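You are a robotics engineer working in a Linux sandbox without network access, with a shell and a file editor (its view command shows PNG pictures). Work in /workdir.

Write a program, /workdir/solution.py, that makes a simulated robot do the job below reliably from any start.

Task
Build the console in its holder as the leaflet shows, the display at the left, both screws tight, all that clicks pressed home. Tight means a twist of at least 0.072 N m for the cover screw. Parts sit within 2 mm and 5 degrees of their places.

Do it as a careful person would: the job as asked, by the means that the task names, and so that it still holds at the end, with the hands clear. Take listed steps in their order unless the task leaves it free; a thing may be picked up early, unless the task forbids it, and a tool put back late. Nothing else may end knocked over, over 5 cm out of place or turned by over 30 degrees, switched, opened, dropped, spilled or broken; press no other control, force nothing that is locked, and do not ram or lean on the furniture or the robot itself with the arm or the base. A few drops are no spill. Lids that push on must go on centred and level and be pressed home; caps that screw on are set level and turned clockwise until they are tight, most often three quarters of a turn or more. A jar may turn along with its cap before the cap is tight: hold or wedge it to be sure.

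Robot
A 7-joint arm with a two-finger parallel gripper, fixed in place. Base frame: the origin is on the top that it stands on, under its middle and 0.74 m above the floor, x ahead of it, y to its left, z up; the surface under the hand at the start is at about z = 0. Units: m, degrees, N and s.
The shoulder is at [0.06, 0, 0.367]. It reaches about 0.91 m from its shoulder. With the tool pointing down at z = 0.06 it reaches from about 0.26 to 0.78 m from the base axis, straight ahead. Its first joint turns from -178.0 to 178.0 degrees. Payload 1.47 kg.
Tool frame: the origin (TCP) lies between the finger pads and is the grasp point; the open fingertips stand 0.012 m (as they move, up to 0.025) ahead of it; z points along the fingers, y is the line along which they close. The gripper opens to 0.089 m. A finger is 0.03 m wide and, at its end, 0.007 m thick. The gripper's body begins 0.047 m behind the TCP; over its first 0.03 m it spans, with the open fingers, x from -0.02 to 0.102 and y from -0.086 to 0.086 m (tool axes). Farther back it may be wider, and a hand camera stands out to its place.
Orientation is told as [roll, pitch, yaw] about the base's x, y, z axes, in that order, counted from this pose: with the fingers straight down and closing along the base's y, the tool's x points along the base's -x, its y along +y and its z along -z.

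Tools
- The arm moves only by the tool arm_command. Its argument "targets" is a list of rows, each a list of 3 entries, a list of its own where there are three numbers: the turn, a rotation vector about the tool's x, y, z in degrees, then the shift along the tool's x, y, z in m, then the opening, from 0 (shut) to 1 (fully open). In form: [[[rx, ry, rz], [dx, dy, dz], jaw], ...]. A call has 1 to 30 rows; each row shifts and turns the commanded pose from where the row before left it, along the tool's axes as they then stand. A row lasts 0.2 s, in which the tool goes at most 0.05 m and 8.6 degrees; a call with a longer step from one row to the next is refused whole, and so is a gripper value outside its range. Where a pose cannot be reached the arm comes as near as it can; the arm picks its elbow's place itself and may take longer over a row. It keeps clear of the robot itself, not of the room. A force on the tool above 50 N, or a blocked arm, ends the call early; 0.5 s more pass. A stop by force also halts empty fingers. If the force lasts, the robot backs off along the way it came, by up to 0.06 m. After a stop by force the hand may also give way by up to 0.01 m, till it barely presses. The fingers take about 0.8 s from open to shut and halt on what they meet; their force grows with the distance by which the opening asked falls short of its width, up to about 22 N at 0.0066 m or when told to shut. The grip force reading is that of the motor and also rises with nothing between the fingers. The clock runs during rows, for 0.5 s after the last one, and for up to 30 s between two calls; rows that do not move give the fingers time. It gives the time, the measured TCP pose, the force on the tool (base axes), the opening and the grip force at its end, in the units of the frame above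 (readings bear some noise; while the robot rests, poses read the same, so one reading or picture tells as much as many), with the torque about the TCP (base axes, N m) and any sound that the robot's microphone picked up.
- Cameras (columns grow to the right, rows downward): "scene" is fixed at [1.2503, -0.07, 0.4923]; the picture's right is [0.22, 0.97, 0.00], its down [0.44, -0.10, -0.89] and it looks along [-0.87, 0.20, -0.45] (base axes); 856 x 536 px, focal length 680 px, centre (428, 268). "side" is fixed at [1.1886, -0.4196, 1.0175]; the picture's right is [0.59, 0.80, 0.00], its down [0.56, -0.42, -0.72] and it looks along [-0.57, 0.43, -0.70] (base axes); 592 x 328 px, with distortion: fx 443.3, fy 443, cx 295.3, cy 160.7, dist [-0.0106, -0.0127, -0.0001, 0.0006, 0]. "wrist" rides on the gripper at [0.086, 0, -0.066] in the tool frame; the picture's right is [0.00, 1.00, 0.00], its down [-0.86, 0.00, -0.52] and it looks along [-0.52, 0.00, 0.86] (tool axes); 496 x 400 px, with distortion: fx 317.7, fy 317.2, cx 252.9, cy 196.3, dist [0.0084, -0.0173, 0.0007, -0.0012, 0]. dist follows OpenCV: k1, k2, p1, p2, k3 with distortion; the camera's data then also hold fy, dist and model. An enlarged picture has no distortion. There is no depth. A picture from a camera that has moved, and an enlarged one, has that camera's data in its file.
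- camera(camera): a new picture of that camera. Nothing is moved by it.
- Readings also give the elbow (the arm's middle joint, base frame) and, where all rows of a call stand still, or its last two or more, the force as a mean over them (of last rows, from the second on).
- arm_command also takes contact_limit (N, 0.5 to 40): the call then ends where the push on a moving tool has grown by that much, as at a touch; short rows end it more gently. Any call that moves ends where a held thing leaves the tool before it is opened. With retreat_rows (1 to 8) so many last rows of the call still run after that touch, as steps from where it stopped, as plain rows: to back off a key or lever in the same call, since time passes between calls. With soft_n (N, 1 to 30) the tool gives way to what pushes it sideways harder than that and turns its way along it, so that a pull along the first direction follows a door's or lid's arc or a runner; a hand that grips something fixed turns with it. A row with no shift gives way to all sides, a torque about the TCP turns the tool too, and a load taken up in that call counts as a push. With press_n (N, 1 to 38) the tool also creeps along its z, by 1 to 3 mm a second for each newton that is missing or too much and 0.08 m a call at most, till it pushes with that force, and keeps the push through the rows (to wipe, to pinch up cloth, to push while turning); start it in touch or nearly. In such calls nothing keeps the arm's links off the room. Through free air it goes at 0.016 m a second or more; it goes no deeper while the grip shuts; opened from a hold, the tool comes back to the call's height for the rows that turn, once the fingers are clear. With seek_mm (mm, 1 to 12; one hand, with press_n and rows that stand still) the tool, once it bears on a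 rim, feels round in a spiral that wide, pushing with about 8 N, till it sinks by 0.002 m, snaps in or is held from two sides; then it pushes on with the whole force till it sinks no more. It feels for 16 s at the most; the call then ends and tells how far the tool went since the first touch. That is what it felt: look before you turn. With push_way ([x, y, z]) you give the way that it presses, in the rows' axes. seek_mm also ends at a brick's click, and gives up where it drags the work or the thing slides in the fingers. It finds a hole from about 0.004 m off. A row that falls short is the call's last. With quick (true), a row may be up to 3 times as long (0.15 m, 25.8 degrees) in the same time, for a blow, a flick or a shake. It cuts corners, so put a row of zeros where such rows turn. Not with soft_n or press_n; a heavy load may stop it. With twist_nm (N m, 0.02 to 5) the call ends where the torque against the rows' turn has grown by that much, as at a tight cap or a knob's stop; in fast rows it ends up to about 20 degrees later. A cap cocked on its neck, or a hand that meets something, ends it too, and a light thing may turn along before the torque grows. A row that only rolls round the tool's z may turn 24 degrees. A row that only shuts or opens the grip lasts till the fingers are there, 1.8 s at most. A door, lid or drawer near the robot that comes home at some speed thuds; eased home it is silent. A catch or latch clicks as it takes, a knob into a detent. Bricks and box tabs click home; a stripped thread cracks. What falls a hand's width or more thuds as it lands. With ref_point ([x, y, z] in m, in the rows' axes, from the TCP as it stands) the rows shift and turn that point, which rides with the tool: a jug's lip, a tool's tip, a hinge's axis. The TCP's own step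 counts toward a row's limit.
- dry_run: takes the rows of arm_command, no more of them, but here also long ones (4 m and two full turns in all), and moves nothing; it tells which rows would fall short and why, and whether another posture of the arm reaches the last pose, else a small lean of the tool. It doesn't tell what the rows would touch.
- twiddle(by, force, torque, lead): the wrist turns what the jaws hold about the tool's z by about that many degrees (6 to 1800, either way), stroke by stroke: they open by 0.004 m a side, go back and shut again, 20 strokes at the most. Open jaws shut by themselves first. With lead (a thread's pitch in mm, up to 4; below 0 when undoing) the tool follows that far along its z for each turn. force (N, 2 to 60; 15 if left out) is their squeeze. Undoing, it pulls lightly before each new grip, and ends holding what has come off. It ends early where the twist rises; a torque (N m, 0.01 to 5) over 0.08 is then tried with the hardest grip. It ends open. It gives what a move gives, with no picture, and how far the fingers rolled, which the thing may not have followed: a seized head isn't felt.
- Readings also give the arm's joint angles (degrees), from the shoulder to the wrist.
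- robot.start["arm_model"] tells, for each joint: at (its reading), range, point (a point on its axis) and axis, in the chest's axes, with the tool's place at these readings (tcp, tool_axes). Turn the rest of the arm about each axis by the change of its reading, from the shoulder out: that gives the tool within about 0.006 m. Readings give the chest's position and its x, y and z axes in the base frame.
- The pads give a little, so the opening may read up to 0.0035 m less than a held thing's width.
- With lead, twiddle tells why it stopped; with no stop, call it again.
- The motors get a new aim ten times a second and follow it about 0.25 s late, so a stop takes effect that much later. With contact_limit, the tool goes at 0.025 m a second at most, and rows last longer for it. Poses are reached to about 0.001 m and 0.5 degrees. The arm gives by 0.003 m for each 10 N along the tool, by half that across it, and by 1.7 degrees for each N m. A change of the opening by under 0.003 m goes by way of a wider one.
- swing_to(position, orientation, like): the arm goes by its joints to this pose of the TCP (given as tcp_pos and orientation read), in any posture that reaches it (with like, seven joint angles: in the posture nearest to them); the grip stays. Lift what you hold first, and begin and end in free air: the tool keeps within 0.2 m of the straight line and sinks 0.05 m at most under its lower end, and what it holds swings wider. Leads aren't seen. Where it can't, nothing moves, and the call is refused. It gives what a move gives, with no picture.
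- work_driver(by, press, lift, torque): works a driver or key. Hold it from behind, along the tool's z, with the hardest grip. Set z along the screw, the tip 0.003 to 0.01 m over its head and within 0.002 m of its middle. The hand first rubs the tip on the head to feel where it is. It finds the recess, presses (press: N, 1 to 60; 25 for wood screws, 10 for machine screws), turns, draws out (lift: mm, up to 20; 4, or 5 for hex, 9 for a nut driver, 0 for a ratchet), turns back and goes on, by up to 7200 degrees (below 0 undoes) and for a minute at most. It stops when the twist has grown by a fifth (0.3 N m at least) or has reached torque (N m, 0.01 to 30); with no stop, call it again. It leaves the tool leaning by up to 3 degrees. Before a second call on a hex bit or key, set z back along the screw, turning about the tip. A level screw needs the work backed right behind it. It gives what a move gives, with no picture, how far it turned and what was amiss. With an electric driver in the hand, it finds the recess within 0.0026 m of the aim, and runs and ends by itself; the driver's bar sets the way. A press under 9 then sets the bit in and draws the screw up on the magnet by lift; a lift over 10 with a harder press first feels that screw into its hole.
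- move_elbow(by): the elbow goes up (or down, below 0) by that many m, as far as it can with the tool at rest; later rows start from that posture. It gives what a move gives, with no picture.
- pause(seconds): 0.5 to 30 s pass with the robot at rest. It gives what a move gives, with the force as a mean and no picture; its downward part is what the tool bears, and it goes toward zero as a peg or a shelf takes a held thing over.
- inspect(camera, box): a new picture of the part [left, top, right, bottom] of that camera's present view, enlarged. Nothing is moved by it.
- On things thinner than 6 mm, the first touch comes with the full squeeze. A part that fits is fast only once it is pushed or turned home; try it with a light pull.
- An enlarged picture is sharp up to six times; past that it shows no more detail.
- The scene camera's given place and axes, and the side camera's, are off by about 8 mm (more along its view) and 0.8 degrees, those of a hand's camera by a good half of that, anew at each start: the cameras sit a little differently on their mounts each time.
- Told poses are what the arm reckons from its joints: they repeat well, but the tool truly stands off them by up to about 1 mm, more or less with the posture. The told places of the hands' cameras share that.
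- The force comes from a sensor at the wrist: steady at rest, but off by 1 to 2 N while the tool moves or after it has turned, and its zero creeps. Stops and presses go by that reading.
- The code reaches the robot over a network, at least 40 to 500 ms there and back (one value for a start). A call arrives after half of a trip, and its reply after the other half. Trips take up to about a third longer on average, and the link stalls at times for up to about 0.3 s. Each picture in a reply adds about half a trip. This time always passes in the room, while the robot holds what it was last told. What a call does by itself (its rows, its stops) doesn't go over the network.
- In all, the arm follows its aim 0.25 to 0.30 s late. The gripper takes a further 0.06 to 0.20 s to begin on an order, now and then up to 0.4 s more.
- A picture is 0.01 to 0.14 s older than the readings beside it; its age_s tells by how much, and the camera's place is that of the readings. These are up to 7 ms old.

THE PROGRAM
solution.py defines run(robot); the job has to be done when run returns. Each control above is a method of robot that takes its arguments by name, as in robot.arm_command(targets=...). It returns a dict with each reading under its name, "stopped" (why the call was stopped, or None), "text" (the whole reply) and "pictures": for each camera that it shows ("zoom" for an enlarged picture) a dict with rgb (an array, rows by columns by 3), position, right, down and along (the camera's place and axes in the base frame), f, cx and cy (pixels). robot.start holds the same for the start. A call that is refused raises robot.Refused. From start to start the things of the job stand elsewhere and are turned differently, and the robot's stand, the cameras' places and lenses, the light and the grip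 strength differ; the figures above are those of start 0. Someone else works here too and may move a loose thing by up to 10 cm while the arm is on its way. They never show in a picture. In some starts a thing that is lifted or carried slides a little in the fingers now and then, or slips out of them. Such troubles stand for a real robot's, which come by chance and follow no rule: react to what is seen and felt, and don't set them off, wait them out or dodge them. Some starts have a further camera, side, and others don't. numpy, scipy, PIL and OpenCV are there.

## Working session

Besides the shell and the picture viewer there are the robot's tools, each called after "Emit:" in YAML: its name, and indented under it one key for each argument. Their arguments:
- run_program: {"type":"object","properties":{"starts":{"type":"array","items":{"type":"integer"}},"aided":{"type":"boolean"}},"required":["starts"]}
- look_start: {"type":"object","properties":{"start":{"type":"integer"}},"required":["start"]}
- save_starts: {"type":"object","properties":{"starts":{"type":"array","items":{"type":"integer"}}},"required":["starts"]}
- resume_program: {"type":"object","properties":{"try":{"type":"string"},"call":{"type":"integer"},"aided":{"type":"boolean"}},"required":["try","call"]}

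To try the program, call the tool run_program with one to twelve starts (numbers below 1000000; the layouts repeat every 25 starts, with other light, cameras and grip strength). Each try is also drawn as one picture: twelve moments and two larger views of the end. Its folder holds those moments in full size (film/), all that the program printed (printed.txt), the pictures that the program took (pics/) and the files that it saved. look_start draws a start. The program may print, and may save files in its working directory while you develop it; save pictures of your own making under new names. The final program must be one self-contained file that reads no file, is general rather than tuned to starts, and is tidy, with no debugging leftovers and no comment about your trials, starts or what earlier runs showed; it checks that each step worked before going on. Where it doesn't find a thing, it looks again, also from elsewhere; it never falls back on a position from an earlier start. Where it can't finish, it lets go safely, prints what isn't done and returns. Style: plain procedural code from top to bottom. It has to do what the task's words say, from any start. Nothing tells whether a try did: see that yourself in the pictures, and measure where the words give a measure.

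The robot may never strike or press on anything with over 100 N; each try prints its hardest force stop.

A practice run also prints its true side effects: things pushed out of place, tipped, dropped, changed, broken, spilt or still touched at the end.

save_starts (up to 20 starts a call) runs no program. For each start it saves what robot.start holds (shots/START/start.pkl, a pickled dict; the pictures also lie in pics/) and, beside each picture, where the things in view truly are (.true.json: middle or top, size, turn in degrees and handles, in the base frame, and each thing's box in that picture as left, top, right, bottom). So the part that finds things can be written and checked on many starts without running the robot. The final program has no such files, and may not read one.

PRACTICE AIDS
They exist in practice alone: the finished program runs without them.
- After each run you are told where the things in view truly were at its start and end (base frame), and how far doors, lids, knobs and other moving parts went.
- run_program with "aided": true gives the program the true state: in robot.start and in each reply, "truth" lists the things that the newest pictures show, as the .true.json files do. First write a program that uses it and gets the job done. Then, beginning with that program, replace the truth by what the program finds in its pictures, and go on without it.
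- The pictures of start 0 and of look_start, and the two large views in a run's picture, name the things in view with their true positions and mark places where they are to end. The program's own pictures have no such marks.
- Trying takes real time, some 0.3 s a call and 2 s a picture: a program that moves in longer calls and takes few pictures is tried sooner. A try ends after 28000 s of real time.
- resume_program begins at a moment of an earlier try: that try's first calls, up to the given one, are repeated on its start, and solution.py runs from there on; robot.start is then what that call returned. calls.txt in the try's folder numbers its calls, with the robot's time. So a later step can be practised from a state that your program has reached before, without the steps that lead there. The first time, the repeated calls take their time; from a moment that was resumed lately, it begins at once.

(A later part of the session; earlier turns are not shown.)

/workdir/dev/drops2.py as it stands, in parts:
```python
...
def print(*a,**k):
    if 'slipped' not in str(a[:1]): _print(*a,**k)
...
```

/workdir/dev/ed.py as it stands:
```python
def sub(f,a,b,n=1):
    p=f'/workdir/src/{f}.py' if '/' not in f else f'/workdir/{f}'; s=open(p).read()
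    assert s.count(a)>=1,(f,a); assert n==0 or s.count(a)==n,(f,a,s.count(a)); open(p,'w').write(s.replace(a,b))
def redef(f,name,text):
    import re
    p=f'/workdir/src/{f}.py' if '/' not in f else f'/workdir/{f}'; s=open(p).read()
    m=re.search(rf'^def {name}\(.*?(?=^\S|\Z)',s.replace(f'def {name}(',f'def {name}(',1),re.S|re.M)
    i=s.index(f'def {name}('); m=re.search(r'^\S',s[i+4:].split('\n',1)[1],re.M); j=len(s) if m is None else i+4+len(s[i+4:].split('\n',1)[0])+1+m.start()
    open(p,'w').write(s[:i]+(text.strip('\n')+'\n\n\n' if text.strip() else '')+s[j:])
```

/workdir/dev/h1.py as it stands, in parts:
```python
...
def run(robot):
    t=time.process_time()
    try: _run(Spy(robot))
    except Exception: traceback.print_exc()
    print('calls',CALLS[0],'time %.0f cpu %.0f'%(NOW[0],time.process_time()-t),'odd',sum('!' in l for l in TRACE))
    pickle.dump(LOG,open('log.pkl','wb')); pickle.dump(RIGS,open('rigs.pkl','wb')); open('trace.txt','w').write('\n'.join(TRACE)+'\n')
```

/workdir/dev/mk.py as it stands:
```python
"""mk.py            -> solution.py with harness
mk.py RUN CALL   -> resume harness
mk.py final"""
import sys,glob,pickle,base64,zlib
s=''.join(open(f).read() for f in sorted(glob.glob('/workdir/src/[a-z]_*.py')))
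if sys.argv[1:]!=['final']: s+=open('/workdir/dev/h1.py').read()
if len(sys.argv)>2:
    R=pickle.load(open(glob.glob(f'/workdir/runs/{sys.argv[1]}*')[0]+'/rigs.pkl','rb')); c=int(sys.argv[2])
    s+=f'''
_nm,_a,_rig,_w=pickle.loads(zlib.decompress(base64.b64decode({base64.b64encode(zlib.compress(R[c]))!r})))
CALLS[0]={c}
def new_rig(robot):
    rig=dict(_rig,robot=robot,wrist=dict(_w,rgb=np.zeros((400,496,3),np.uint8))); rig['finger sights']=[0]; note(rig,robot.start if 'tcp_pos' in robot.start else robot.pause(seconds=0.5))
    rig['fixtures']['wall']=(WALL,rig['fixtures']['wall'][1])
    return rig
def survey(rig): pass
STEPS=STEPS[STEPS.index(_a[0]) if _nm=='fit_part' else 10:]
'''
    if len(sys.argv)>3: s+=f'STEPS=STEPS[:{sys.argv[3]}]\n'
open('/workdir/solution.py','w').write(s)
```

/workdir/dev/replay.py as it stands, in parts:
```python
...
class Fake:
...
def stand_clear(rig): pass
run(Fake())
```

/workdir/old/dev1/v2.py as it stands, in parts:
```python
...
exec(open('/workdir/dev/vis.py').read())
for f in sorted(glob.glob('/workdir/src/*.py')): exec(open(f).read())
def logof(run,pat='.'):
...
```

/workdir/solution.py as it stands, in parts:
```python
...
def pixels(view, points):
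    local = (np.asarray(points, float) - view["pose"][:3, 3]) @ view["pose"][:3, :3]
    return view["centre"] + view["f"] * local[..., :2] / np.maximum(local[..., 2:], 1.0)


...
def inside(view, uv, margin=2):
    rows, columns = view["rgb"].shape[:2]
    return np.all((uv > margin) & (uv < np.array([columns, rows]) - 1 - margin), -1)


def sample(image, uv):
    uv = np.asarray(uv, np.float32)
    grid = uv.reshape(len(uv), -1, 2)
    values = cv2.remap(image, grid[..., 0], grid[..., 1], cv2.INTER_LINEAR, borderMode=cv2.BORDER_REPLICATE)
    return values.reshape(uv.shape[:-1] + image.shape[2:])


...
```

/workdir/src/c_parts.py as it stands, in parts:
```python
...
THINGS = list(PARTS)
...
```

View /workdir/runs/065_start236/film.png

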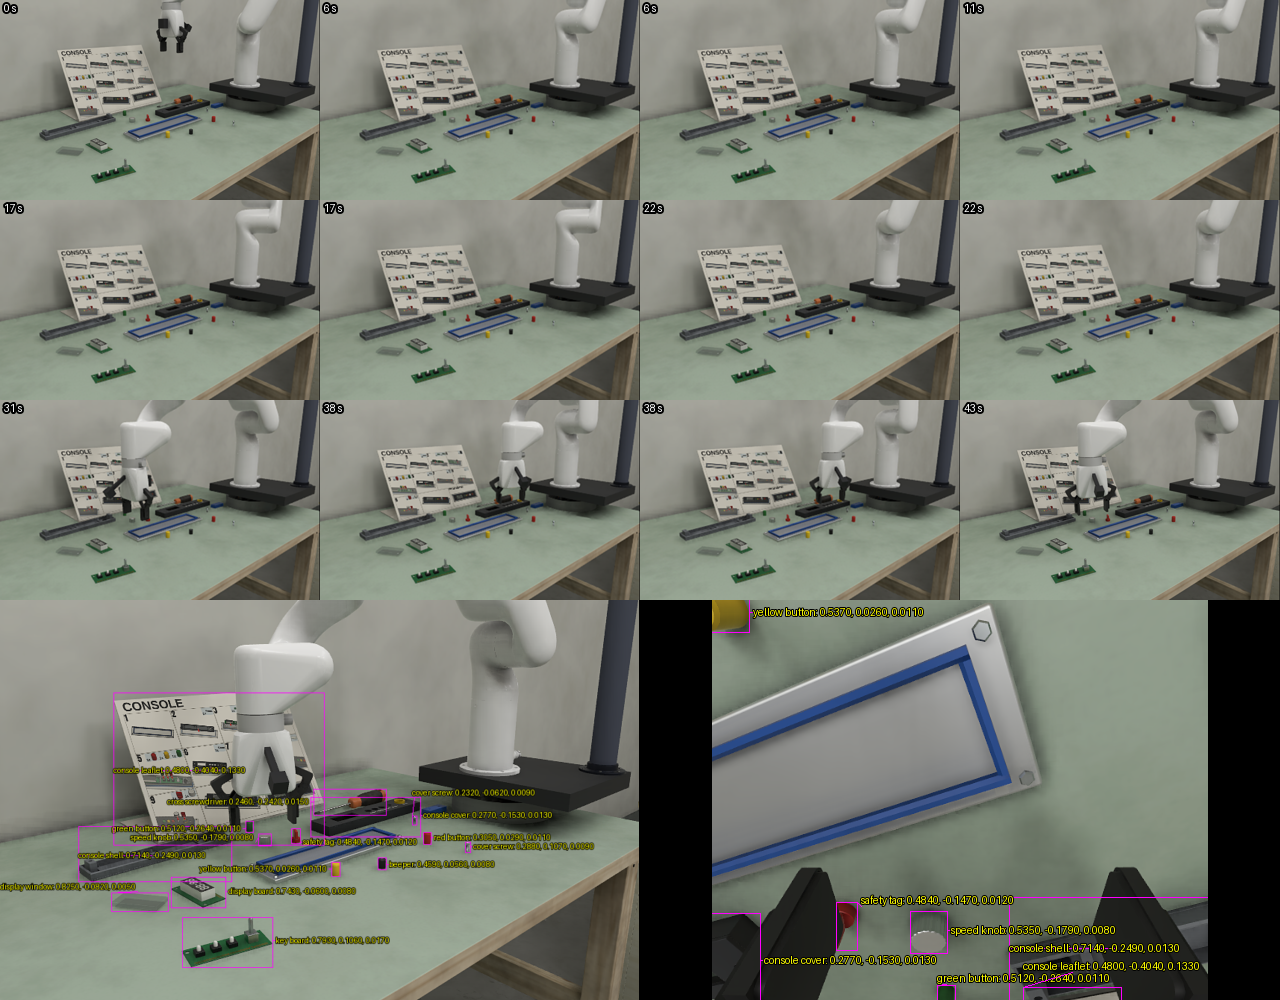

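```bash
cd /workdir && grep -n "^def survey" -A48 solution.py; grep -n "^def panorama" -A36 solution.py
```

```text
1323:def survey(rig):
1324-    """Finds the holder, the leaflet and the parts."""
1325-    move(rig, [shift(z=70) @ rig["aim"]], settle=0)
1326-    bearing = holder_bearing(rig)
1327-    views, overview = find_fixtures(rig, bearing)
1328-    measure_holder(rig, [(overview, HOLDER, rig["holder"])])
1329-    spot_parts(rig, [dict(view, pose=view["tool"] @ rig["mount"]) for view in views])
1330-    for aside, *rest in FURTHER_VIEWS:
1331-        if len(rig["poses"]) < len(THINGS):
1332-            spot_parts(rig, view_from(rig, bearing + aside, *rest))
1333-    screws = {name: rig["poses"][name] for name in SCREWS if name in rig["poses"]}
1334-    rig["poses"].update(zip(screws, sorted(screws.values(), key=lambda pose: length(pose[:2, 3] - SHOULDER[:2]))))
1335-
1336-
1337-def look_near(rig, name, last, short):
1338-    """Looks from two sides round a place where a part may have fallen, for it on the table or on top of other things.
1339-
1340-    The camera aims so far short of that place.
1341-    """
1342-    distance, bearing = length(last[:2, 3] - SHOULDER[:2]) - short, bearing_of(last)
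1343-    eye = np.clip(distance + 40, 440, 680)
1344-    lean, aside = 31 + np.degrees(np.arctan2(distance - eye, 480)), np.copysign(np.degrees(140 / eye), bearing)
1345-    views = view_from(rig, bearing, eye, 400, lean) + view_from(rig, bearing - aside, eye, 400, lean)
1346-    spot_parts(rig, views)
1347-    form, fits = known_form(rig, name), [(None, None, FITS + 0.15)]
1348-    if form:
1349-        pose = rig["poses"].pop(form)
1350-        share = refine(PARTS[form]["shape"], pose, views, (3, 3, 1, 0.01, 0.01, 1), reach=1.2)[1]
1351-        fits = [(form, pose, share + 0.06)] if share > FITS - 0.03 else fits
1352-    if len(views) == 2 and fits[0][2] < 0.8:
1353-        fits += [(form, *fit_fallen(rig, views, form, last)) for form in forms_of(rig, name)]
1354-        if "cover" in rig["built"] and name != "driver":
1355-            fits.append((name, *fit_on_cover(rig, views, name, last)))
1356-    form, pose, _ = max(fits, key=lambda fit: fit[2])
1357-    if form:
1358-        rig["poses"][form] = pose
1359-
1360-
1361-def locate(rig, name):
1362-    """Looks for a part whose place is not known: where it was last seen, all over the table, at the holder, and all
1363-    that once more. Gives the form in which it lies.
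1364-    """
1365-    for short in (0, 90):
1366-        if name in rig["last seen"] and not known_form(rig, name):
1367-            look_near(rig, name, rig["last seen"][name], short)
1368-        for aside, *rest in OVERVIEWS + FURTHER_VIEWS:
1369-            if not known_form(rig, name):
1370-                spot_parts(rig, view_from(rig, bearing_of(rig["holder"]) + aside, *rest))
1371-        if not known_form(rig, name):
968:def panorama(rig):
969-    """The hand camera's whole view, pieced together from nine enlarged pictures."""
970-    whole = look(rig)
971-    size, zoom = np.array(whole["rgb"].shape[1::-1]), 2.75
972-    rough = cv2.resize(whole["light"], None, fx=zoom, fy=zoom, interpolation=cv2.INTER_LINEAR)
973-    view = dict(whole, f=whole["f"] * zoom, centre=(whole["centre"] + 0.5) * zoom - 0.5)
974-    total, weights = 1e-4 * rough, np.full_like(rough, 1e-4)
975-    for corner in [(u, v) for u in (0, 0.32, 0.64) for v in (0, 0.32, 0.64)]:
976-        flat = (np.add(corner, [[0], [0.36]]) * size - whole["centre"]) / whole["f"]
977-        tile = look(rig, apply(whole["pose"], 100 * np.c_[flat, [1, 1]]))
978-        scale = view["f"] / tile["f"]
979-        onto = np.c_[np.diag(scale), view["centre"] - scale * tile["centre"]]
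980-        rows, columns = (np.clip(np.minimum(np.arange(n), np.arange(n)[::-1]) - 2, 0, 40) for n in tile["rgb"].shape[:2])
981-        weight = cv2.warpAffine(np.outer(rows, columns).astype(np.float32), onto, rough.shape[1::-1])[..., None]
982-        light = cv2.warpAffine(tile["light"], onto, rough.shape[1::-1], flags=cv2.INTER_CUBIC)
983-        gain = cv2.blur(rough * weight + 1, (151, 151)) / cv2.blur(light * weight + 1, (151, 151))
984-        total, weights = total + weight * light * gain, weights + weight
985-    light = np.clip(total / weights, 0, 255)
986-    return dict(view, light=light, rgb=light.astype(np.uint8))
987-
988-
989-def blue_frame(view):
990-    """The pose of the blue patch that has the size of the holder's rim, or None."""
991-    red, green, blue = cv2.split(view["light"] + 8)
992-    blueness = blue / (0.7 * red + 0.3 * green)
993-    pose, least = None, 50.0
994-    for level in np.median(blueness) * np.array([1.2, 1.35, 1.5, 1.75]):
995-        mask = (blueness > level).astype(np.uint8)
996-        for contour in cv2.findContours(cv2.morphologyEx(mask, cv2.MORPH_CLOSE, np.ones((3, 3))), cv2.RETR_EXTERNAL,
997-                                        cv2.CHAIN_APPROX_SIMPLE)[0]:
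998-            points = on_level(view, contour[:, 0], HOLDER_FLOOR + 3)
999-            middle, sides, angle = cv2.minAreaRect(points[:, :2].astype(np.float32))
1000-            misfit = abs(max(sides) - 283) + abs(min(sides) - 66)
1001-            if misfit < least and length(middle) < 900:
1002-                pose, least = upright(*middle, HOLDER_FLOOR, angle + 90 * (sides[1] > sides[0])), misfit
1003-    return pose
1004-
```

```bash
cd /workdir && cat > /tmp/mem.py <<'EOF'
import resource,sys
src=open('/workdir/dev/replay.py').read()
hook='''
def _wrap(n):
    f=globals()[n]
    def g(*a,**k):
        b=resource.getrusage(0).ru_maxrss; r=f(*a,**k); c=resource.getrusage(0).ru_maxrss
        if c>b+8000: print("MEM",n,b//1024,c//1024,[x for x in a if isinstance(x,str)],flush=True)
        return r
    globals()[n]=g
for n in "holder_bearing calibrate_mount panorama find_leaflet find_fixtures polish_mount measure_holder colour_maps open_table likely_places search refine match sightings spot_parts travel".split(): _wrap(n)
def fit_part(rig,name):
    print("found",len(rig["poses"]),"of",len(THINGS),"peak MB",resource.getrusage(0).ru_maxrss//1024); raise RuntimeError("done")
run(Fake())
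'''
exec(src.replace("run(Fake())",hook))
EOF
time timeout 200 python /tmp/mem.py 065_start236 60 2>&1 | tail -30
```

```text
MEM holder_bearing 98 119 []
MEM panorama 121 286 []
MEM panorama 286 301 []
MEM panorama 301 327 []
MEM search 335 362 []
MEM find_leaflet 327 362 []
MEM find_fixtures 119 362 []
MEM open_table 369 385 []
MEM colour_maps 385 403 []
MEM open_table 403 419 []
MEM colour_maps 419 438 []
MEM open_table 438 453 []
MEM likely_places 455 464 []
MEM sightings 455 467 ['screw block']
MEM search 467 485 []
MEM match 467 485 ['display board']
MEM sightings 467 485 ['display board']
MEM likely_places 485 509 []
MEM likely_places 509 557 []
MEM sightings 485 557 ['red button']
MEM likely_places 560 568 []
MEM sightings 560 568 ['left screw']
MEM spot_parts 369 568 []
found 15 of 15 peak MB 568
Stopped because done. Not done: shell, display board, key board, beeper, green button, yellow button, red button, cover, left screw, right screw, tightening the screws, window, knob, safety tag.
calls 54 time 0 cpu 29 odd 0
real	0m30.141s
user	0m29.134s
sys	0m1.145s
```

```bash
cd /workdir && sed -n 1,22p solution.py; for f in make_view colour_maps open_table likely_places search find_fixtures; do awk "/^def $f\\(/{p=1;print;next} /^def /{p=0} p" solution.py; done; grep -n 'view\["[a-z ]*"\] =\|setdefault\|"colours"' solution.py
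```

```text
"""Builds the console in its holder, step by step as the leaflet shows.

Lengths are in millimetres and angles in degrees. A pose is a 4 x 4 matrix. A part's own
frame has its origin in the middle of its foot, with x along the console, toward its right.
"""
from itertools import islice

import cv2
import numpy as np
from scipy.sparse.csgraph import shortest_path
from scipy.spatial.transform import Rotation


# ---------------------------------------------------------------- poses

def shift(x=0.0, y=0.0, z=0.0):
    pose = np.eye(4)
    pose[:3, 3] = x, y, z
    return pose


def turn(x=0.0, y=0.0, z=0.0):
def make_view(picture):
    """A picture without distortion, with its camera's pose as it was told."""
    rgb, f, fy = picture["rgb"], picture["f"], picture.get("fy", picture["f"])
    centre = np.array([picture["cx"], picture["cy"]]) - 0.5
    if np.any(picture.get("dist", 0)):
        lens = np.array([[f, 0, centre[0]], [0, fy, centre[1]], [0, 0, 1]])
        maps = cv2.initUndistortRectifyMap(lens, np.array(picture["dist"], float), None, lens,
                                           rgb.shape[1::-1], cv2.CV_32FC1)
        rgb = cv2.remap(rgb, *maps, cv2.INTER_CUBIC, borderMode=cv2.BORDER_REPLICATE)
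    pose = shift(*1000 * np.array(picture["position"]))
    pose[:3, :3] = Rotation.from_matrix(np.c_[picture["right"], picture["down"], picture["along"]]).as_matrix()
    return {"rgb": rgb, "light": rgb.astype(np.float32), "f": np.array([f, fy]),
            "centre": centre, "told": pose, "pose": pose, "hiders": []}


def colour_maps(rig, view):
    """How much each pixel looks like each kind of thing, with the light judged by the table's colour."""
    around = apply(rig["holder"], [(x, y, -HOLDER_FLOOR) for x in range(-400, 401, 8) for y in range(-160, 221, 8)])
    around = around[inside(view, pixels(view, around)) & ~hidden(around, view["pose"][:3, 3], view["hiders"])]
    smooth = cv2.GaussianBlur(view["light"], (0, 0), 1.2) + 3
    if len(around) > 600:
        colours = sample(smooth, pixels(view, around))
        greenness = colours[:, 1] / colours.sum(1)
        rig["table colour"] = np.median(colours[greenness > np.percentile(greenness, 35)], 0)
    red, green, blue = cv2.split(smooth * (TABLE_TINT / rig["table colour"]))
    greenness = 2 * green / (red + blue) - 1
    tone = np.log(smooth + 20)
    tone -= cv2.GaussianBlur(tone, (0, 0), 3)
    edges = np.sqrt(sum(cv2.Sobel(tone, -1, u, 1 - u, scale=0.125) ** 2 for u in (0, 1)).sum(2))
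    edges = cv2.GaussianBlur(edges, (0, 0), 1)
    plain = (greenness > 0.08) & (greenness < 0.25) & (np.abs(red - blue) < 0.15 * green) & (green > 0.3)
    edges /= np.percentile(edges, 30)
    maps = {"red": (red > 1.6 * green) & (red > 1.6 * blue), "yellow": (green > 1.5 * blue) & (red > 1.5 * blue),
            "green": (green > 1.35 * red) & (green > 1.15 * blue), "blue": (blue > 1.4 * red) & (blue > 1.15 * green),
            "grey": (greenness < 0.075) & (np.abs(red - blue) < 0.25 * green), "dark": (greenness < 0.11) & (green < 0.6),
            "handle": (greenness < 0.075) & (red > 0.95 * blue), "orange": (red > 1.25 * green) & (green > 1.15 * blue),
            "table": plain & (edges < 2.5),
            "busy": np.clip(edges / 5 - 0.5, 0, 1), "hazy": np.clip((0.15 - greenness) / 0.1, -0.5, 1) + 0.5 * (edges > 2.5)}
    return {colour: likeness.astype(np.float16) for colour, likeness in maps.items()}


def open_table(rig, view):
    """A mask of where the view shows the table's top, less the fixtures. Widens what is known of the table's outline."""
    rows, columns = view["rgb"].shape[:2]
    grid = np.stack(np.meshgrid(np.arange(2, columns, 4), np.arange(2, rows, 4)), -1)
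    points = on_level(view, grid, 0.5).reshape(-1, 3)
    fixtures = [(STAND, np.eye(4)), *rig["fixtures"].values()]
    shown = ~hidden(points, view["pose"][:3, 3], view["hiders"] + fixtures) & (length(points[:, :2] - SHOULDER[:2]) < 950)
    shown = shown.reshape(grid.shape[:2]).astype(np.uint8)
    bare = cv2.blur(sample(np.float32(view["colours"]["table"]), grid) * shown, (9, 9)) > 0.9
    labels, stats = cv2.connectedComponentsWithStats(bare.astype(np.uint8))[1:3]
    bare = cv2.dilate((bare & (stats[labels, cv2.CC_STAT_AREA] > 400)).astype(np.uint8), np.ones((9, 9)))
    known = np.r_[rig["table"], points[bare.ravel() > 0, :2]]
    rig["table"] = cv2.convexHull(known.astype(np.float32))[:, 0]
    return cv2.resize(cv2.erode(shown, np.ones((3, 3))), (columns, rows), interpolation=cv2.INTER_NEAREST)


def likely_places(view, likeness, size):
    """Poses at which a patch of this size stands out from its surroundings, each with its score."""
    cell = max(1.0, size[1] / 13)
    rows, columns = likeness.shape
    span = np.clip(on_level(view, [(0, 0), (columns, 0), (0, rows), (columns, rows)], 0)[:, :2], -900, 1000)
    grid = np.stack(np.meshgrid(*[np.arange(low, high, cell) for low, high in zip(span.min(0), span.max(0))]), -1)
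    uv = pixels(view, np.dstack([grid, np.full(grid.shape[:2], 0.6 * size[2])]))
    plan = sample(cv2.GaussianBlur(likeness, (0, 0), cell / 2), uv) * inside(view, uv)
    steps = np.arange(-int((size[0] / 2 + 20) / cell), int((size[0] / 2 + 20) / cell) + 1) * cell
    yaws, scores = np.arange(0, 180, 180 if size[0] == size[1] else 5 if size[0] > 150 else 10), []
    for yaw in np.radians(yaws):
        local = (steps + 1j * steps[:, None]) * np.exp(-1j * yaw)
        beyond = np.maximum(np.abs(local.real) - size[0] / 2, np.abs(local.imag) - size[1] / 2)
        patch, ring = beyond < -0.06 * size[1], (beyond > 5) & (beyond < 12)
        scores.append(cv2.filter2D(plan, -1, (patch / patch.sum() - ring / ring.sum()).astype(np.float32)))
    score, best, places = np.max(scores, 0), np.argmax(scores, 0), []
    while len(places) < 5 and score.max() > 0.15:
        peak = np.unravel_index(score.argmax(), score.shape)
        places.append((score[peak], upright(*grid[peak], 0, yaws[best[peak]])))
        middle, sides = (float(peak[1]), float(peak[0])), (1.2 * np.array(size[:2]) + 16) / cell
        taken = cv2.boxPoints((middle, sides, float(yaws[best[peak]])))
        cv2.fillConvexPoly(score, np.round(taken).astype(np.int32), 0)
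    return places


def search(shape, poses, views, spans, frame=np.eye(4), others=(), grain=0.5):
    """Tries each pose at every shift within the spans along the frame's axes; gives the best and its merit."""
    best, outlined = (poses[0], 0.0), None
    for pose in poses:
        if outlined is None or np.abs(pose - outlined)[:3, :3].max() > 0.15:
            outlined, seen = pose, outlines(shape, pose, views, others, 200)
        if seen:
            scale = scale_at(seen[0][0], apply(pose, seen[0][1].mean(0)))
            shrink = int(np.clip(round(grain * scale), 1, 12))
            grid = np.meshgrid(*[np.arange(-count, count + 1) for count in np.int32(np.array(spans) * scale / shrink)])
            shifts = np.stack(grid, -1).reshape(-1, 3) @ frame[:3, :3].T * shrink / scale
            merit = sum(edge_merits(view, pose, points, ways, shifts, shrink) for view, points, ways in seen)
            merit /= sum(len(points) + 10 for _, points, _ in seen)
            if merit.max() > best[1]:
                best = shift(*shifts[merit.argmax()]) @ pose, float(merit.max())
    return best


# ---------------------------------------------------------------- the arm and its camera
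# "rig" is a dict with all that the program knows: the robot, its commanded pose ("aim"), its
# measured pose ("tool"), the camera's mount, and where the things lie.

DOWN = turn(y=180)
WIDE_OPEN = 88.9
SHOULDER = np.array([60.0, 0.0, 367.0])
JOINT_STIFFNESS = 1000 * np.array([1500, 1500, 1000, 1000, 1000, 800, 800])
JOINT_ROOM = np.array([25, 8, 25, 5, 25, 10, 25])
WRIST_GIVE = 0.3


def find_fixtures(rig, bearing):
    """Enters the holder and the leaflet that tells its left from its right. Gives the views, and the holder's best one."""
    for vantages in (OVERVIEWS, OTHER_OVERVIEWS):
        views = [view for aside, *rest in vantages for view in view_from(rig, bearing + aside, *rest)]
        views = [dict(view, pose=view["tool"] @ rig["mount"]) for view in views]
        fits = [(*refine(HOLDER, pose, [view], (5, 5, 0.5, 0.01, 0.01, 2), reach=2.5), view)
                for view, pose in zip(views, map(blue_frame, views)) if pose is not None]
        if fits and rig["finger sights"]:
            holder, _, overview = max(fits, key=lambda fit: fit[1])
            leaflet, share = find_leaflet(holder, views)
            if share > 0.45:
                rig["holder"] = holder if holder[:3, 0] @ leaflet[:3, 0] > 0 else holder @ turn(z=180)
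                rig["fixtures"] = {"holder": (HOLDER_BULK, holder), "leaflet": (LEAFLET_BULK, leaflet), "wall": (WALL, leaflet)}
                return views, overview
    raise RuntimeError("the hand camera gave no clear picture of the holder, the leaflet and the fingers")


1056:    bare = cv2.blur(sample(np.float32(view["colours"]["table"]), grid) * shown, (9, 9)) > 0.9
1143:        likeness = np.float32(view["colours"][PARTS[name]["colour"]]) * unaccounted(rig, view)
1154:            if sample(np.float32(view["colours"]["blue"]), pixels(view, apply(hole, circle(0, 0, 17, 3)[0][1]))).mean() < 0.35:
1172:        view["colours"] = colour_maps(rig, view)
1173:        view["open"] = open_table(rig, view)
1192:    likeness, radius = np.float32(view["colours"][colour]), max(170, 90 + last[2, 3])
1216:        stats, middles = cv2.connectedComponentsWithStats(np.uint8(view["colours"]["orange"]))[2:]
1593:            rig["homes"].setdefault(name, upright(*found[:2, 3], 0, yaw_of(found)))
1910:    rig["poses"].setdefault(name, seat)
```

```bash
cd /workdir && python - <<'EOF'
import cv2,numpy as np
ims=[cv2.imread(f'runs/065_start{s}/film.png')[600:] for s in (234,237,240)]
cv2.imwrite('/tmp/ends_065.png',np.vstack(ims))
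EOF
```

```text
(no output)
```

View /tmp/ends_065.png

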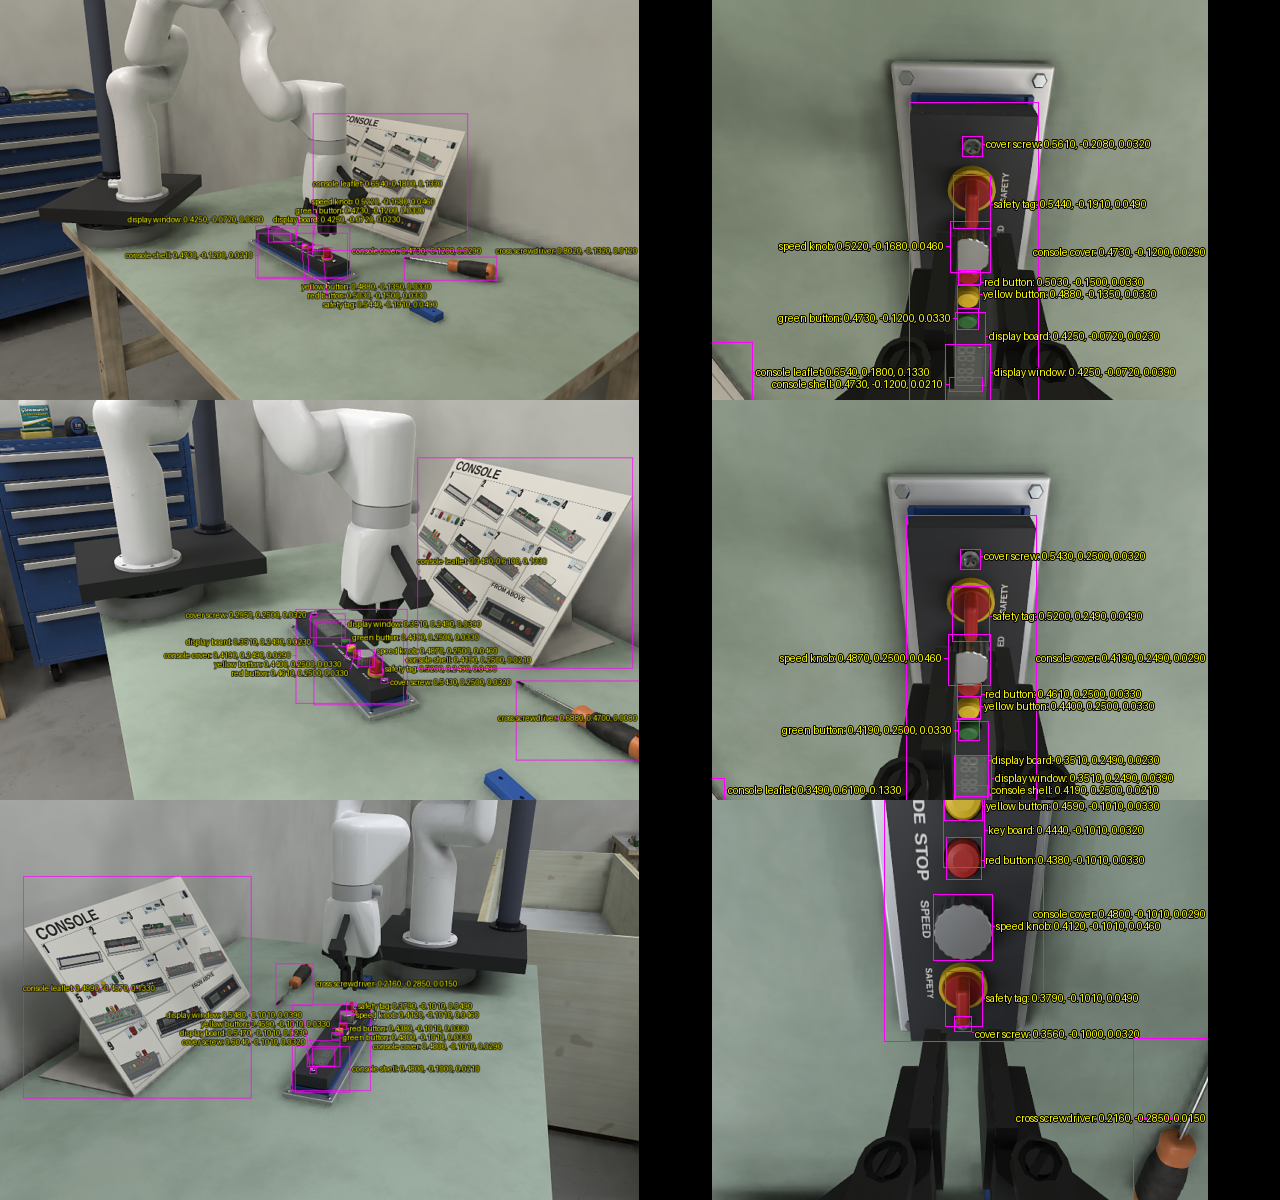

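```bash
cd /workdir && for f in sample pixels inside; do awk "/^def $f\\(/{p=1;print;next} /^def /{p=0} p" solution.py; done
cat > /tmp/e.py <<'EOF'
import glob,os
exec(open('/workdir/dev/ed.py').read())
def anysub(a,b):
    hits=[f for f in glob.glob('/workdir/src/*.py') if a in open(f).read()]
    assert len(hits)==1,(hits,a)
    sub(os.path.basename(hits[0])[:-3],a,b)
anysub('''        total, weights = total + weight * light * gain, weights + weight
''','''        total += weight * light * gain
        weights += weight
''')
anysub('''np.full_like(rough, 1e-4)''','''np.full_like(rough[..., :1], 1e-4)''')
anysub('''    return {colour: likeness.astype(np.float16) for colour, likeness in maps.items()}
''','''    return {colour: likeness if likeness.dtype == bool else likeness.astype(np.float16) for colour, likeness in maps.items()}
''')
anysub('''    uv = pixels(view, np.dstack([grid, np.full(grid.shape[:2], 0.6 * size[2])]))
    plan = sample(cv2.GaussianBlur(likeness, (0, 0), cell / 2), uv) * inside(view, uv)
''','''    blurred, bands = cv2.GaussianBlur(likeness, (0, 0), cell / 2), []
    for band in np.array_split(grid, 1 + len(grid) // 100):
        uv = pixels(view, np.dstack([band, np.full(band.shape[:2], 0.6 * size[2])]))
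        bands.append(sample(blurred, uv) * inside(view, uv))
    plan = np.concatenate(bands)
''')
anysub('''    yaws, scores = np.arange(0, 180, 180 if size[0] == size[1] else 5 if size[0] > 150 else 10), []
    for yaw in np.radians(yaws):
''','''    yaws = np.arange(0, 180, 180 if size[0] == size[1] else 5 if size[0] > 150 else 10)
    score, best, places = np.full_like(plan, -np.inf), np.zeros(plan.shape, np.uint8), []
    for index, yaw in enumerate(np.radians(yaws)):
''')
anysub('''        scores.append(cv2.filter2D(plan, -1, (patch / patch.sum() - ring / ring.sum()).astype(np.float32)))
    score, best, places = np.max(scores, 0), np.argmax(scores, 0), []
''','''        contrast = cv2.filter2D(plan, -1, (patch / patch.sum() - ring / ring.sum()).astype(np.float32))
        best[contrast > score] = index
        score = np.maximum(score, contrast)
''')
EOF
python /tmp/e.py
sed -i 's|    print("found",|    import hashlib; print("hash",hashlib.md5(np.array([rig["holder"],*rig["poses"].values()]).tobytes()).hexdigest()); print("found",|' /tmp/mem.py
(SRC=/workdir/old/src_063 timeout 100 python /tmp/mem.py 065_start236 60 2>&1 | grep -v MEM | cut -c1-80 > /tmp/a.txt) & timeout 100 python /tmp/mem.py 065_start236 60 2>&1 | cut -c1-80 > /tmp/b.txt; wait; cat /tmp/a.txt; echo; cat /tmp/b.txt
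```

```text
def sample(image, uv):
    uv = np.asarray(uv, np.float32)
    grid = uv.reshape(len(uv), -1, 2)
    values = cv2.remap(image, grid[..., 0], grid[..., 1], cv2.INTER_LINEAR, borderMode=cv2.BORDER_REPLICATE)
    return values.reshape(uv.shape[:-1] + image.shape[2:])


def pixels(view, points):
    local = (np.asarray(points, float) - view["pose"][:3, 3]) @ view["pose"][:3, :3]
    return view["centre"] + view["f"] * local[..., :2] / np.maximum(local[..., 2:], 1.0)


def inside(view, uv, margin=2):
    rows, columns = view["rgb"].shape[:2]
    return np.all((uv > margin) & (uv < np.array([columns, rows]) - 1 - margin), -1)


hash d6dd647140cfdc9464a9030c6e703a42
found 15 of 15 peak MB 564
Stopped because done. Not done: shell, display board, key board, beeper, green b
calls 54 time 0 cpu 29 odd 0

MEM holder_bearing 98 119 []
MEM panorama 121 256 []
MEM panorama 256 294 []
MEM panorama 294 311 []
MEM search 311 334 []
MEM search 334 359 []
MEM find_leaflet 311 359 []
MEM find_fixtures 119 359 []
MEM colour_maps 360 370 []
MEM colour_maps 372 396 []
MEM search 403 461 []
MEM match 403 461 ['display board']
MEM sightings 403 461 ['display board']
MEM spot_parts 359 461 []
hash d6dd647140cfdc9464a9030c6e703a42
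found 15 of 15 peak MB 461
Stopped because done. Not done: shell, display board, key board, beeper, green b
calls 54 time 0 cpu 28 odd 0
```

```bash
cd /workdir && python dev/mk.py final && python dev/lint.py; cp solution.py old/final_066.py; cp -r src old/src_066; diff old/final_063.py solution.py
```

```text
undefined run trouble
974c974
<     total, weights = 1e-4 * rough, np.full_like(rough, 1e-4)
---
>     total, weights = 1e-4 * rough, np.full_like(rough[..., :1], 1e-4)
984c984,985
<         total, weights = total + weight * light * gain, weights + weight
---
>         total += weight * light * gain
>         weights += weight
1041c1042
<     return {colour: likeness.astype(np.float16) for colour, likeness in maps.items()}
---
>     return {colour: likeness if likeness.dtype == bool else likeness.astype(np.float16) for colour, likeness in maps.items()}
1070,1071c1071,1075
<     uv = pixels(view, np.dstack([grid, np.full(grid.shape[:2], 0.6 * size[2])]))
<     plan = sample(cv2.GaussianBlur(likeness, (0, 0), cell / 2), uv) * inside(view, uv)
---
>     blurred, bands = cv2.GaussianBlur(likeness, (0, 0), cell / 2), []
>     for band in np.array_split(grid, 1 + len(grid) // 100):
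>         uv = pixels(view, np.dstack([band, np.full(band.shape[:2], 0.6 * size[2])]))
>         bands.append(sample(blurred, uv) * inside(view, uv))
>     plan = np.concatenate(bands)
1073,1074c1077,1079
<     yaws, scores = np.arange(0, 180, 180 if size[0] == size[1] else 5 if size[0] > 150 else 10), []
<     for yaw in np.radians(yaws):
---
>     yaws = np.arange(0, 180, 180 if size[0] == size[1] else 5 if size[0] > 150 else 10)
>     score, best, places = np.full_like(plan, -np.inf), np.zeros(plan.shape, np.uint8), []
>     for index, yaw in enumerate(np.radians(yaws)):
1078,1079c1083,1085
<         scores.append(cv2.filter2D(plan, -1, (patch / patch.sum() - ring / ring.sum()).astype(np.float32)))
<     score, best, places = np.max(scores, 0), np.argmax(scores, 0), []
---
>         contrast = cv2.filter2D(plan, -1, (patch / patch.sum() - ring / ring.sum()).astype(np.float32))
>         best[contrast > score] = index
>         score = np.maximum(score, contrast)
```

Emit:
run_program:
  starts: [242,243,244,245,246]

```text
start 242: the program ran to its end; ended at 1525 s after 1091 calls; force stops 0; side effects: none; picture: runs/066_start242/film.png
truly, at the start (base frame, m): console shell middle [0.641, -0.315, 0.013], turned 168.0 degrees; display board middle [0.502, 0.06, 0.008], turned -123.0 degrees; key board middle [0.494, -0.069, 0.017], turned 4.0 degrees; console cover middle [0.183, -0.273, 0.013], turned 180.0 degrees; green button middle [0.277, -0.06, 0.011], turned 99.0 degrees; yellow button middle [0.151, -0.204, 0.011], turned 11.0 degrees; red button middle [0.347, -0.068, 0.011], turned 90.0 degrees; cover screw middle [0.116, -0.189, 0.009], turned 92.0 degrees; cover screw middle [0.205, -0.207, 0.009], turned 180.0 degrees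; beeper middle [0.595, -0.177, 0.008], turned 69.0 degrees; display window middle [0.844, -0.113, 0.005], turned 124.0 degrees; speed knob middle [0.17, -0.142, 0.008], turned -87.0 degrees; safety tag middle [0.402, -0.338, 0.012], turned 122.0 degrees
truly, at the end (base frame, m): console shell middle [0.38, -0.15, 0.021], turned 180.0 degrees; display board middle [0.447, -0.15, 0.023], turned -180.0 degrees; key board middle [0.343, -0.149, 0.032], turned 180.0 degrees; console cover middle [0.38, -0.149, 0.029], turned -180.0 degrees; green button middle [0.379, -0.149, 0.033], turned 140.0 degrees; yellow button middle [0.358, -0.149, 0.033], turned 71.0 degrees; red button middle [0.337, -0.149, 0.033], turned 105.0 degrees; cover screw middle [0.504, -0.15, 0.032], turned 105.0 degrees; cover screw middle [0.256, -0.149, 0.032], turned 170.0 degrees; display window middle [0.448, -0.149, 0.039], turned 180.0 degrees; speed knob middle [0.311, -0.149, 0.046], turned -42.0 degrees; safety tag middle [0.279, -0.149, 0.049], turned 180.0 degrees; cross screwdriver middle [0.106, -0.346, 0.015], turned -4.0 degrees; console leaflet middle [0.407, -0.509, 0.133], turned 180.0 degrees
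The key board slipped out of the hand.
The driver slipped out of the hand.
The left screw is tight: it bore 0.15 N m.
The right screw is tight: it bore 0.15 N m.
The console is built.

start 243: the program ran to its end; ended at 1583 s after 988 calls; force stops 0; side effects: none; picture: runs/066_start243/film.png
truly, at the start (base frame, m): console shell middle [0.765, -0.23, 0.013], turned -179.0 degrees; display board middle [0.533, 0.108, 0.008], turned 180.0 degrees; key board middle [0.753, -0.072, 0.017], turned -156.0 degrees; console cover middle [0.288, -0.221, 0.013], turned -177.0 degrees; green button middle [0.449, -0.026, 0.011], turned -104.0 degrees; yellow button middle [0.215, -0.093, 0.011], turned 134.0 degrees; red button middle [0.272, -0.142, 0.011], turned -133.0 degrees; cover screw middle [0.292, -0.049, 0.009], turned -131.0 degrees; cover screw middle [0.118, -0.135, 0.017], turned 180.0 degrees; beeper middle [0.523, -0.28, 0.008], turned 154.0 degrees; display window middle [0.858, -0.019, 0.005], turned -126.0 degrees; speed knob middle [0.365, 0.015, 0.008], turned -55.0 degrees; safety tag middle [0.51, 0.043, 0.012], turned 57.0 degrees
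truly, at the end (base frame, m): console shell middle [0.48, -0.101, 0.021], turned 180.0 degrees; display board middle [0.548, -0.101, 0.023], turned -180.0 degrees; key board middle [0.444, -0.101, 0.032], turned 180.0 degrees; console cover middle [0.48, -0.101, 0.029], turned 180.0 degrees; green button middle [0.48, -0.101, 0.033], turned -104.0 degrees; yellow button middle [0.459, -0.101, 0.033], turned 164.0 degrees; red button middle [0.438, -0.101, 0.033], turned -103.0 degrees; cover screw middle [0.604, -0.101, 0.032], turned -115.0 degrees; beeper middle [0.377, -0.101, 0.019], turned -176.0 degrees; display window middle [0.897, 0.062, 0.005], turned -128.0 degrees; speed knob middle [0.365, 0.015, 0.008], turned -55.0 degrees; safety tag middle [0.51, 0.043, 0.012], turned 57.0 degrees
The driver slipped out of the hand.
The left screw is tight: it bore 0.18 N m.
The right screw is tight: it bore 0.15 N m.
Stopped because the hand has no room to move the window. Not done: window, knob, safety tag.

start 244: the program ran to its end; ended at 1212 s after 846 calls; force stops 0; side effects: none; picture: runs/066_start244/film.png
truly, at the start (base frame, m): console shell middle [0.254, 0.345, 0.013], turned 31.0 degrees; display board middle [0.239, 0.087, 0.008], turned -169.0 degrees; key board middle [0.213, 0.001, 0.017], turned 178.0 degrees; console cover middle [0.622, 0.317, 0.013], turned -2.0 degrees; green button middle [0.631, 0.089, 0.011], turned 44.0 degrees; yellow button middle [0.667, 0.176, 0.011], turned -15.0 degrees; red button middle [0.703, 0.213, 0.011], turned -169.0 degrees; cover screw middle [0.747, 0.125, 0.009], turned 156.0 degrees; cover screw middle [0.707, 0.153, 0.009], turned -125.0 degrees; beeper middle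 [0.027, 0.325, 0.008], turned 67.0 degrees; display window middle [0.48, 0.049, 0.005], turned -98.0 degrees; speed knob middle [0.427, 0.316, 0.008], turned 92.0 degrees; safety tag middle [0.451, 0.266, 0.012], turned 134.0 degrees
truly, at the end (base frame, m): console shell middle [0.469, 0.2, 0.021], turned 0.0 degrees; display board middle [0.401, 0.199, 0.023], turned 0.0 degrees; key board middle [0.506, 0.199, 0.032], turned 0.0 degrees; console cover middle [0.469, 0.199, 0.029], turned 0.0 degrees; green button middle [0.47, 0.199, 0.033], turned 29.0 degrees; yellow button middle [0.491, 0.199, 0.033], turned -30.0 degrees; red button middle [0.512, 0.199, 0.033], turned 176.0 degrees; cover screw middle [0.593, 0.2, 0.032], turned 30.0 degrees; display window middle [0.401, 0.199, 0.039], turned -180.0 degrees; speed knob middle [0.538, 0.199, 0.046], turned 47.0 degrees; safety tag middle [0.57, 0.199, 0.049], turned -180.0 degrees; cross screwdriver middle [0.755, 0.394, 0.015], turned -179.0 degrees; console leaflet middle [0.479, 0.562, 0.133], turned 3.0 degrees
The left screw is tight: it bore 0.20 N m.
The right screw is tight: it bore 0.19 N m.
The console is built.

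start 245: the program ran to its end; ended at 1354 s after 876 calls; force stops 0; side effects: none; picture: runs/066_start245/film.png
truly, at the start (base frame, m): console shell middle [0.618, -0.245, 0.013], turned -160.0 degrees; display board middle [0.708, 0.07, 0.008], turned -101.0 degrees; key board middle [0.493, 0.005, 0.017], turned -6.0 degrees; console cover middle [0.258, -0.218, 0.013], turned -178.0 degrees; green button middle [0.363, -0.026, 0.011], turned -8.0 degrees; yellow button middle [0.302, 0.094, 0.011], turned 138.0 degrees; red button middle [0.405, -0.286, 0.011], turned 152.0 degrees; cover screw middle [0.195, -0.111, 0.009], turned -11.0 degrees; beeper middle [0.787, -0.065, 0.008], turned 5.0 degrees; display window middle [0.722, -0.047, 0.005], turned -8.0 degrees; speed knob middle [0.28, 0.144, 0.008], turned -133.0 degrees; safety tag middle [0.259, -0.059, 0.012], turned 148.0 degrees; console leaflet middle [0.417, -0.451, 0.133], turned 175.0 degrees; cross screwdriver middle [0.24, -0.295, 0.015], turned 0.0 degrees
truly, at the end (base frame, m): console shell middle [0.48, -0.1, 0.021], turned 180.0 degrees; display board middle [0.548, -0.1, 0.023], turned 179.0 degrees; key board middle [0.444, -0.1, 0.032], turned 180.0 degrees; console cover middle [0.48, -0.1, 0.029], turned 180.0 degrees; green button middle [0.48, -0.1, 0.033], turned -8.0 degrees; yellow button middle [0.459, -0.1, 0.033], turned 123.0 degrees; red button middle [0.438, -0.1, 0.033], turned -163.0 degrees; cover screw middle [0.356, -0.1, 0.032], turned -28.0 degrees; cover screw middle [0.604, -0.1, 0.032], turned -109.0 degrees; beeper middle [0.377, -0.1, 0.019], turned 6.0 degrees; display window middle [0.548, -0.1, 0.039], turned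 0.0 degrees; speed knob middle [0.412, -0.1, 0.046], turned -163.0 degrees; safety tag middle [0.379, -0.1, 0.049], turned 180.0 degrees; cross screwdriver middle [0.241, -0.294, 0.015], turned -1.0 degrees; console leaflet middle [0.417, -0.451, 0.133], turned 175.0 degrees
The left screw is tight: it bore 0.17 N m.
The right screw is tight: it bore 0.17 N m.
The driver slipped out of the hand.
The console is built.

start 246: the program ran to its end; ended at 1160 s after 831 calls; force stops 0; side effects: none; picture: runs/066_start246/film.png
truly, at the start (base frame, m): console shell middle [0.701, -0.364, 0.013], turned -12.0 degrees; display board middle [0.794, -0.137, 0.008], turned -18.0 degrees; key board middle [0.599, -0.08, 0.017], turned -166.0 degrees; console cover middle [0.24, -0.315, 0.013], turned 178.0 degrees; green button middle [0.218, -0.199, 0.011], turned 67.0 degrees; yellow button middle [0.436, -0.049, 0.011], turned 93.0 degrees; red button middle [0.477, -0.085, 0.011], turned -61.0 degrees; cover screw middle [0.228, -0.139, 0.009], turned -53.0 degrees; cover screw middle [0.145, -0.169, 0.009], turned 2.0 degrees; beeper middle [0.695, -0.094, 0.008], turned 82.0 degrees; display window middle [0.71, -0.237, 0.005], turned 103.0 degrees; speed knob middle [0.293, -0.104, 0.008], turned 83.0 degrees; safety tag middle [0.492, -0.281, 0.012], turned -22.0 degrees; console leaflet middle [0.408, -0.544, 0.133], turned -176.0 degrees; cross screwdriver middle [0.198, -0.386, 0.015], turned 2.0 degrees
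truly, at the end (base frame, m): console shell middle [0.429, -0.2, 0.021], turned 180.0 degrees; display board middle [0.497, -0.199, 0.023], turned -180.0 degrees; key board middle [0.393, -0.199, 0.032], turned -180.0 degrees; console cover middle [0.429, -0.199, 0.029], turned 180.0 degrees; green button middle [0.429, -0.199, 0.033], turned 112.0 degrees; yellow button middle [0.408, -0.199, 0.033], turned 93.0 degrees; red button middle [0.387, -0.199, 0.033], turned -46.0 degrees; cover screw middle [0.305, -0.2, 0.032], turned -24.0 degrees; cover screw middle [0.553, -0.2, 0.032], turned 42.0 degrees; beeper middle [0.326, -0.2, 0.019], turned 97.0 degrees; display window middle [0.497, -0.199, 0.039], turned 180.0 degrees; speed knob middle [0.361, -0.199, 0.046], turned 113.0 degrees; safety tag middle [0.328, -0.199, 0.049], turned 0.0 degrees; cross screwdriver middle [0.197, -0.387, 0.015], turned 2.0 degrees; console leaflet middle [0.408, -0.544, 0.133], turned -176.0 degrees
The left screw is tight: it bore 0.18 N m.
The right screw is tight: it bore 0.16 N m.
The console is built.
```

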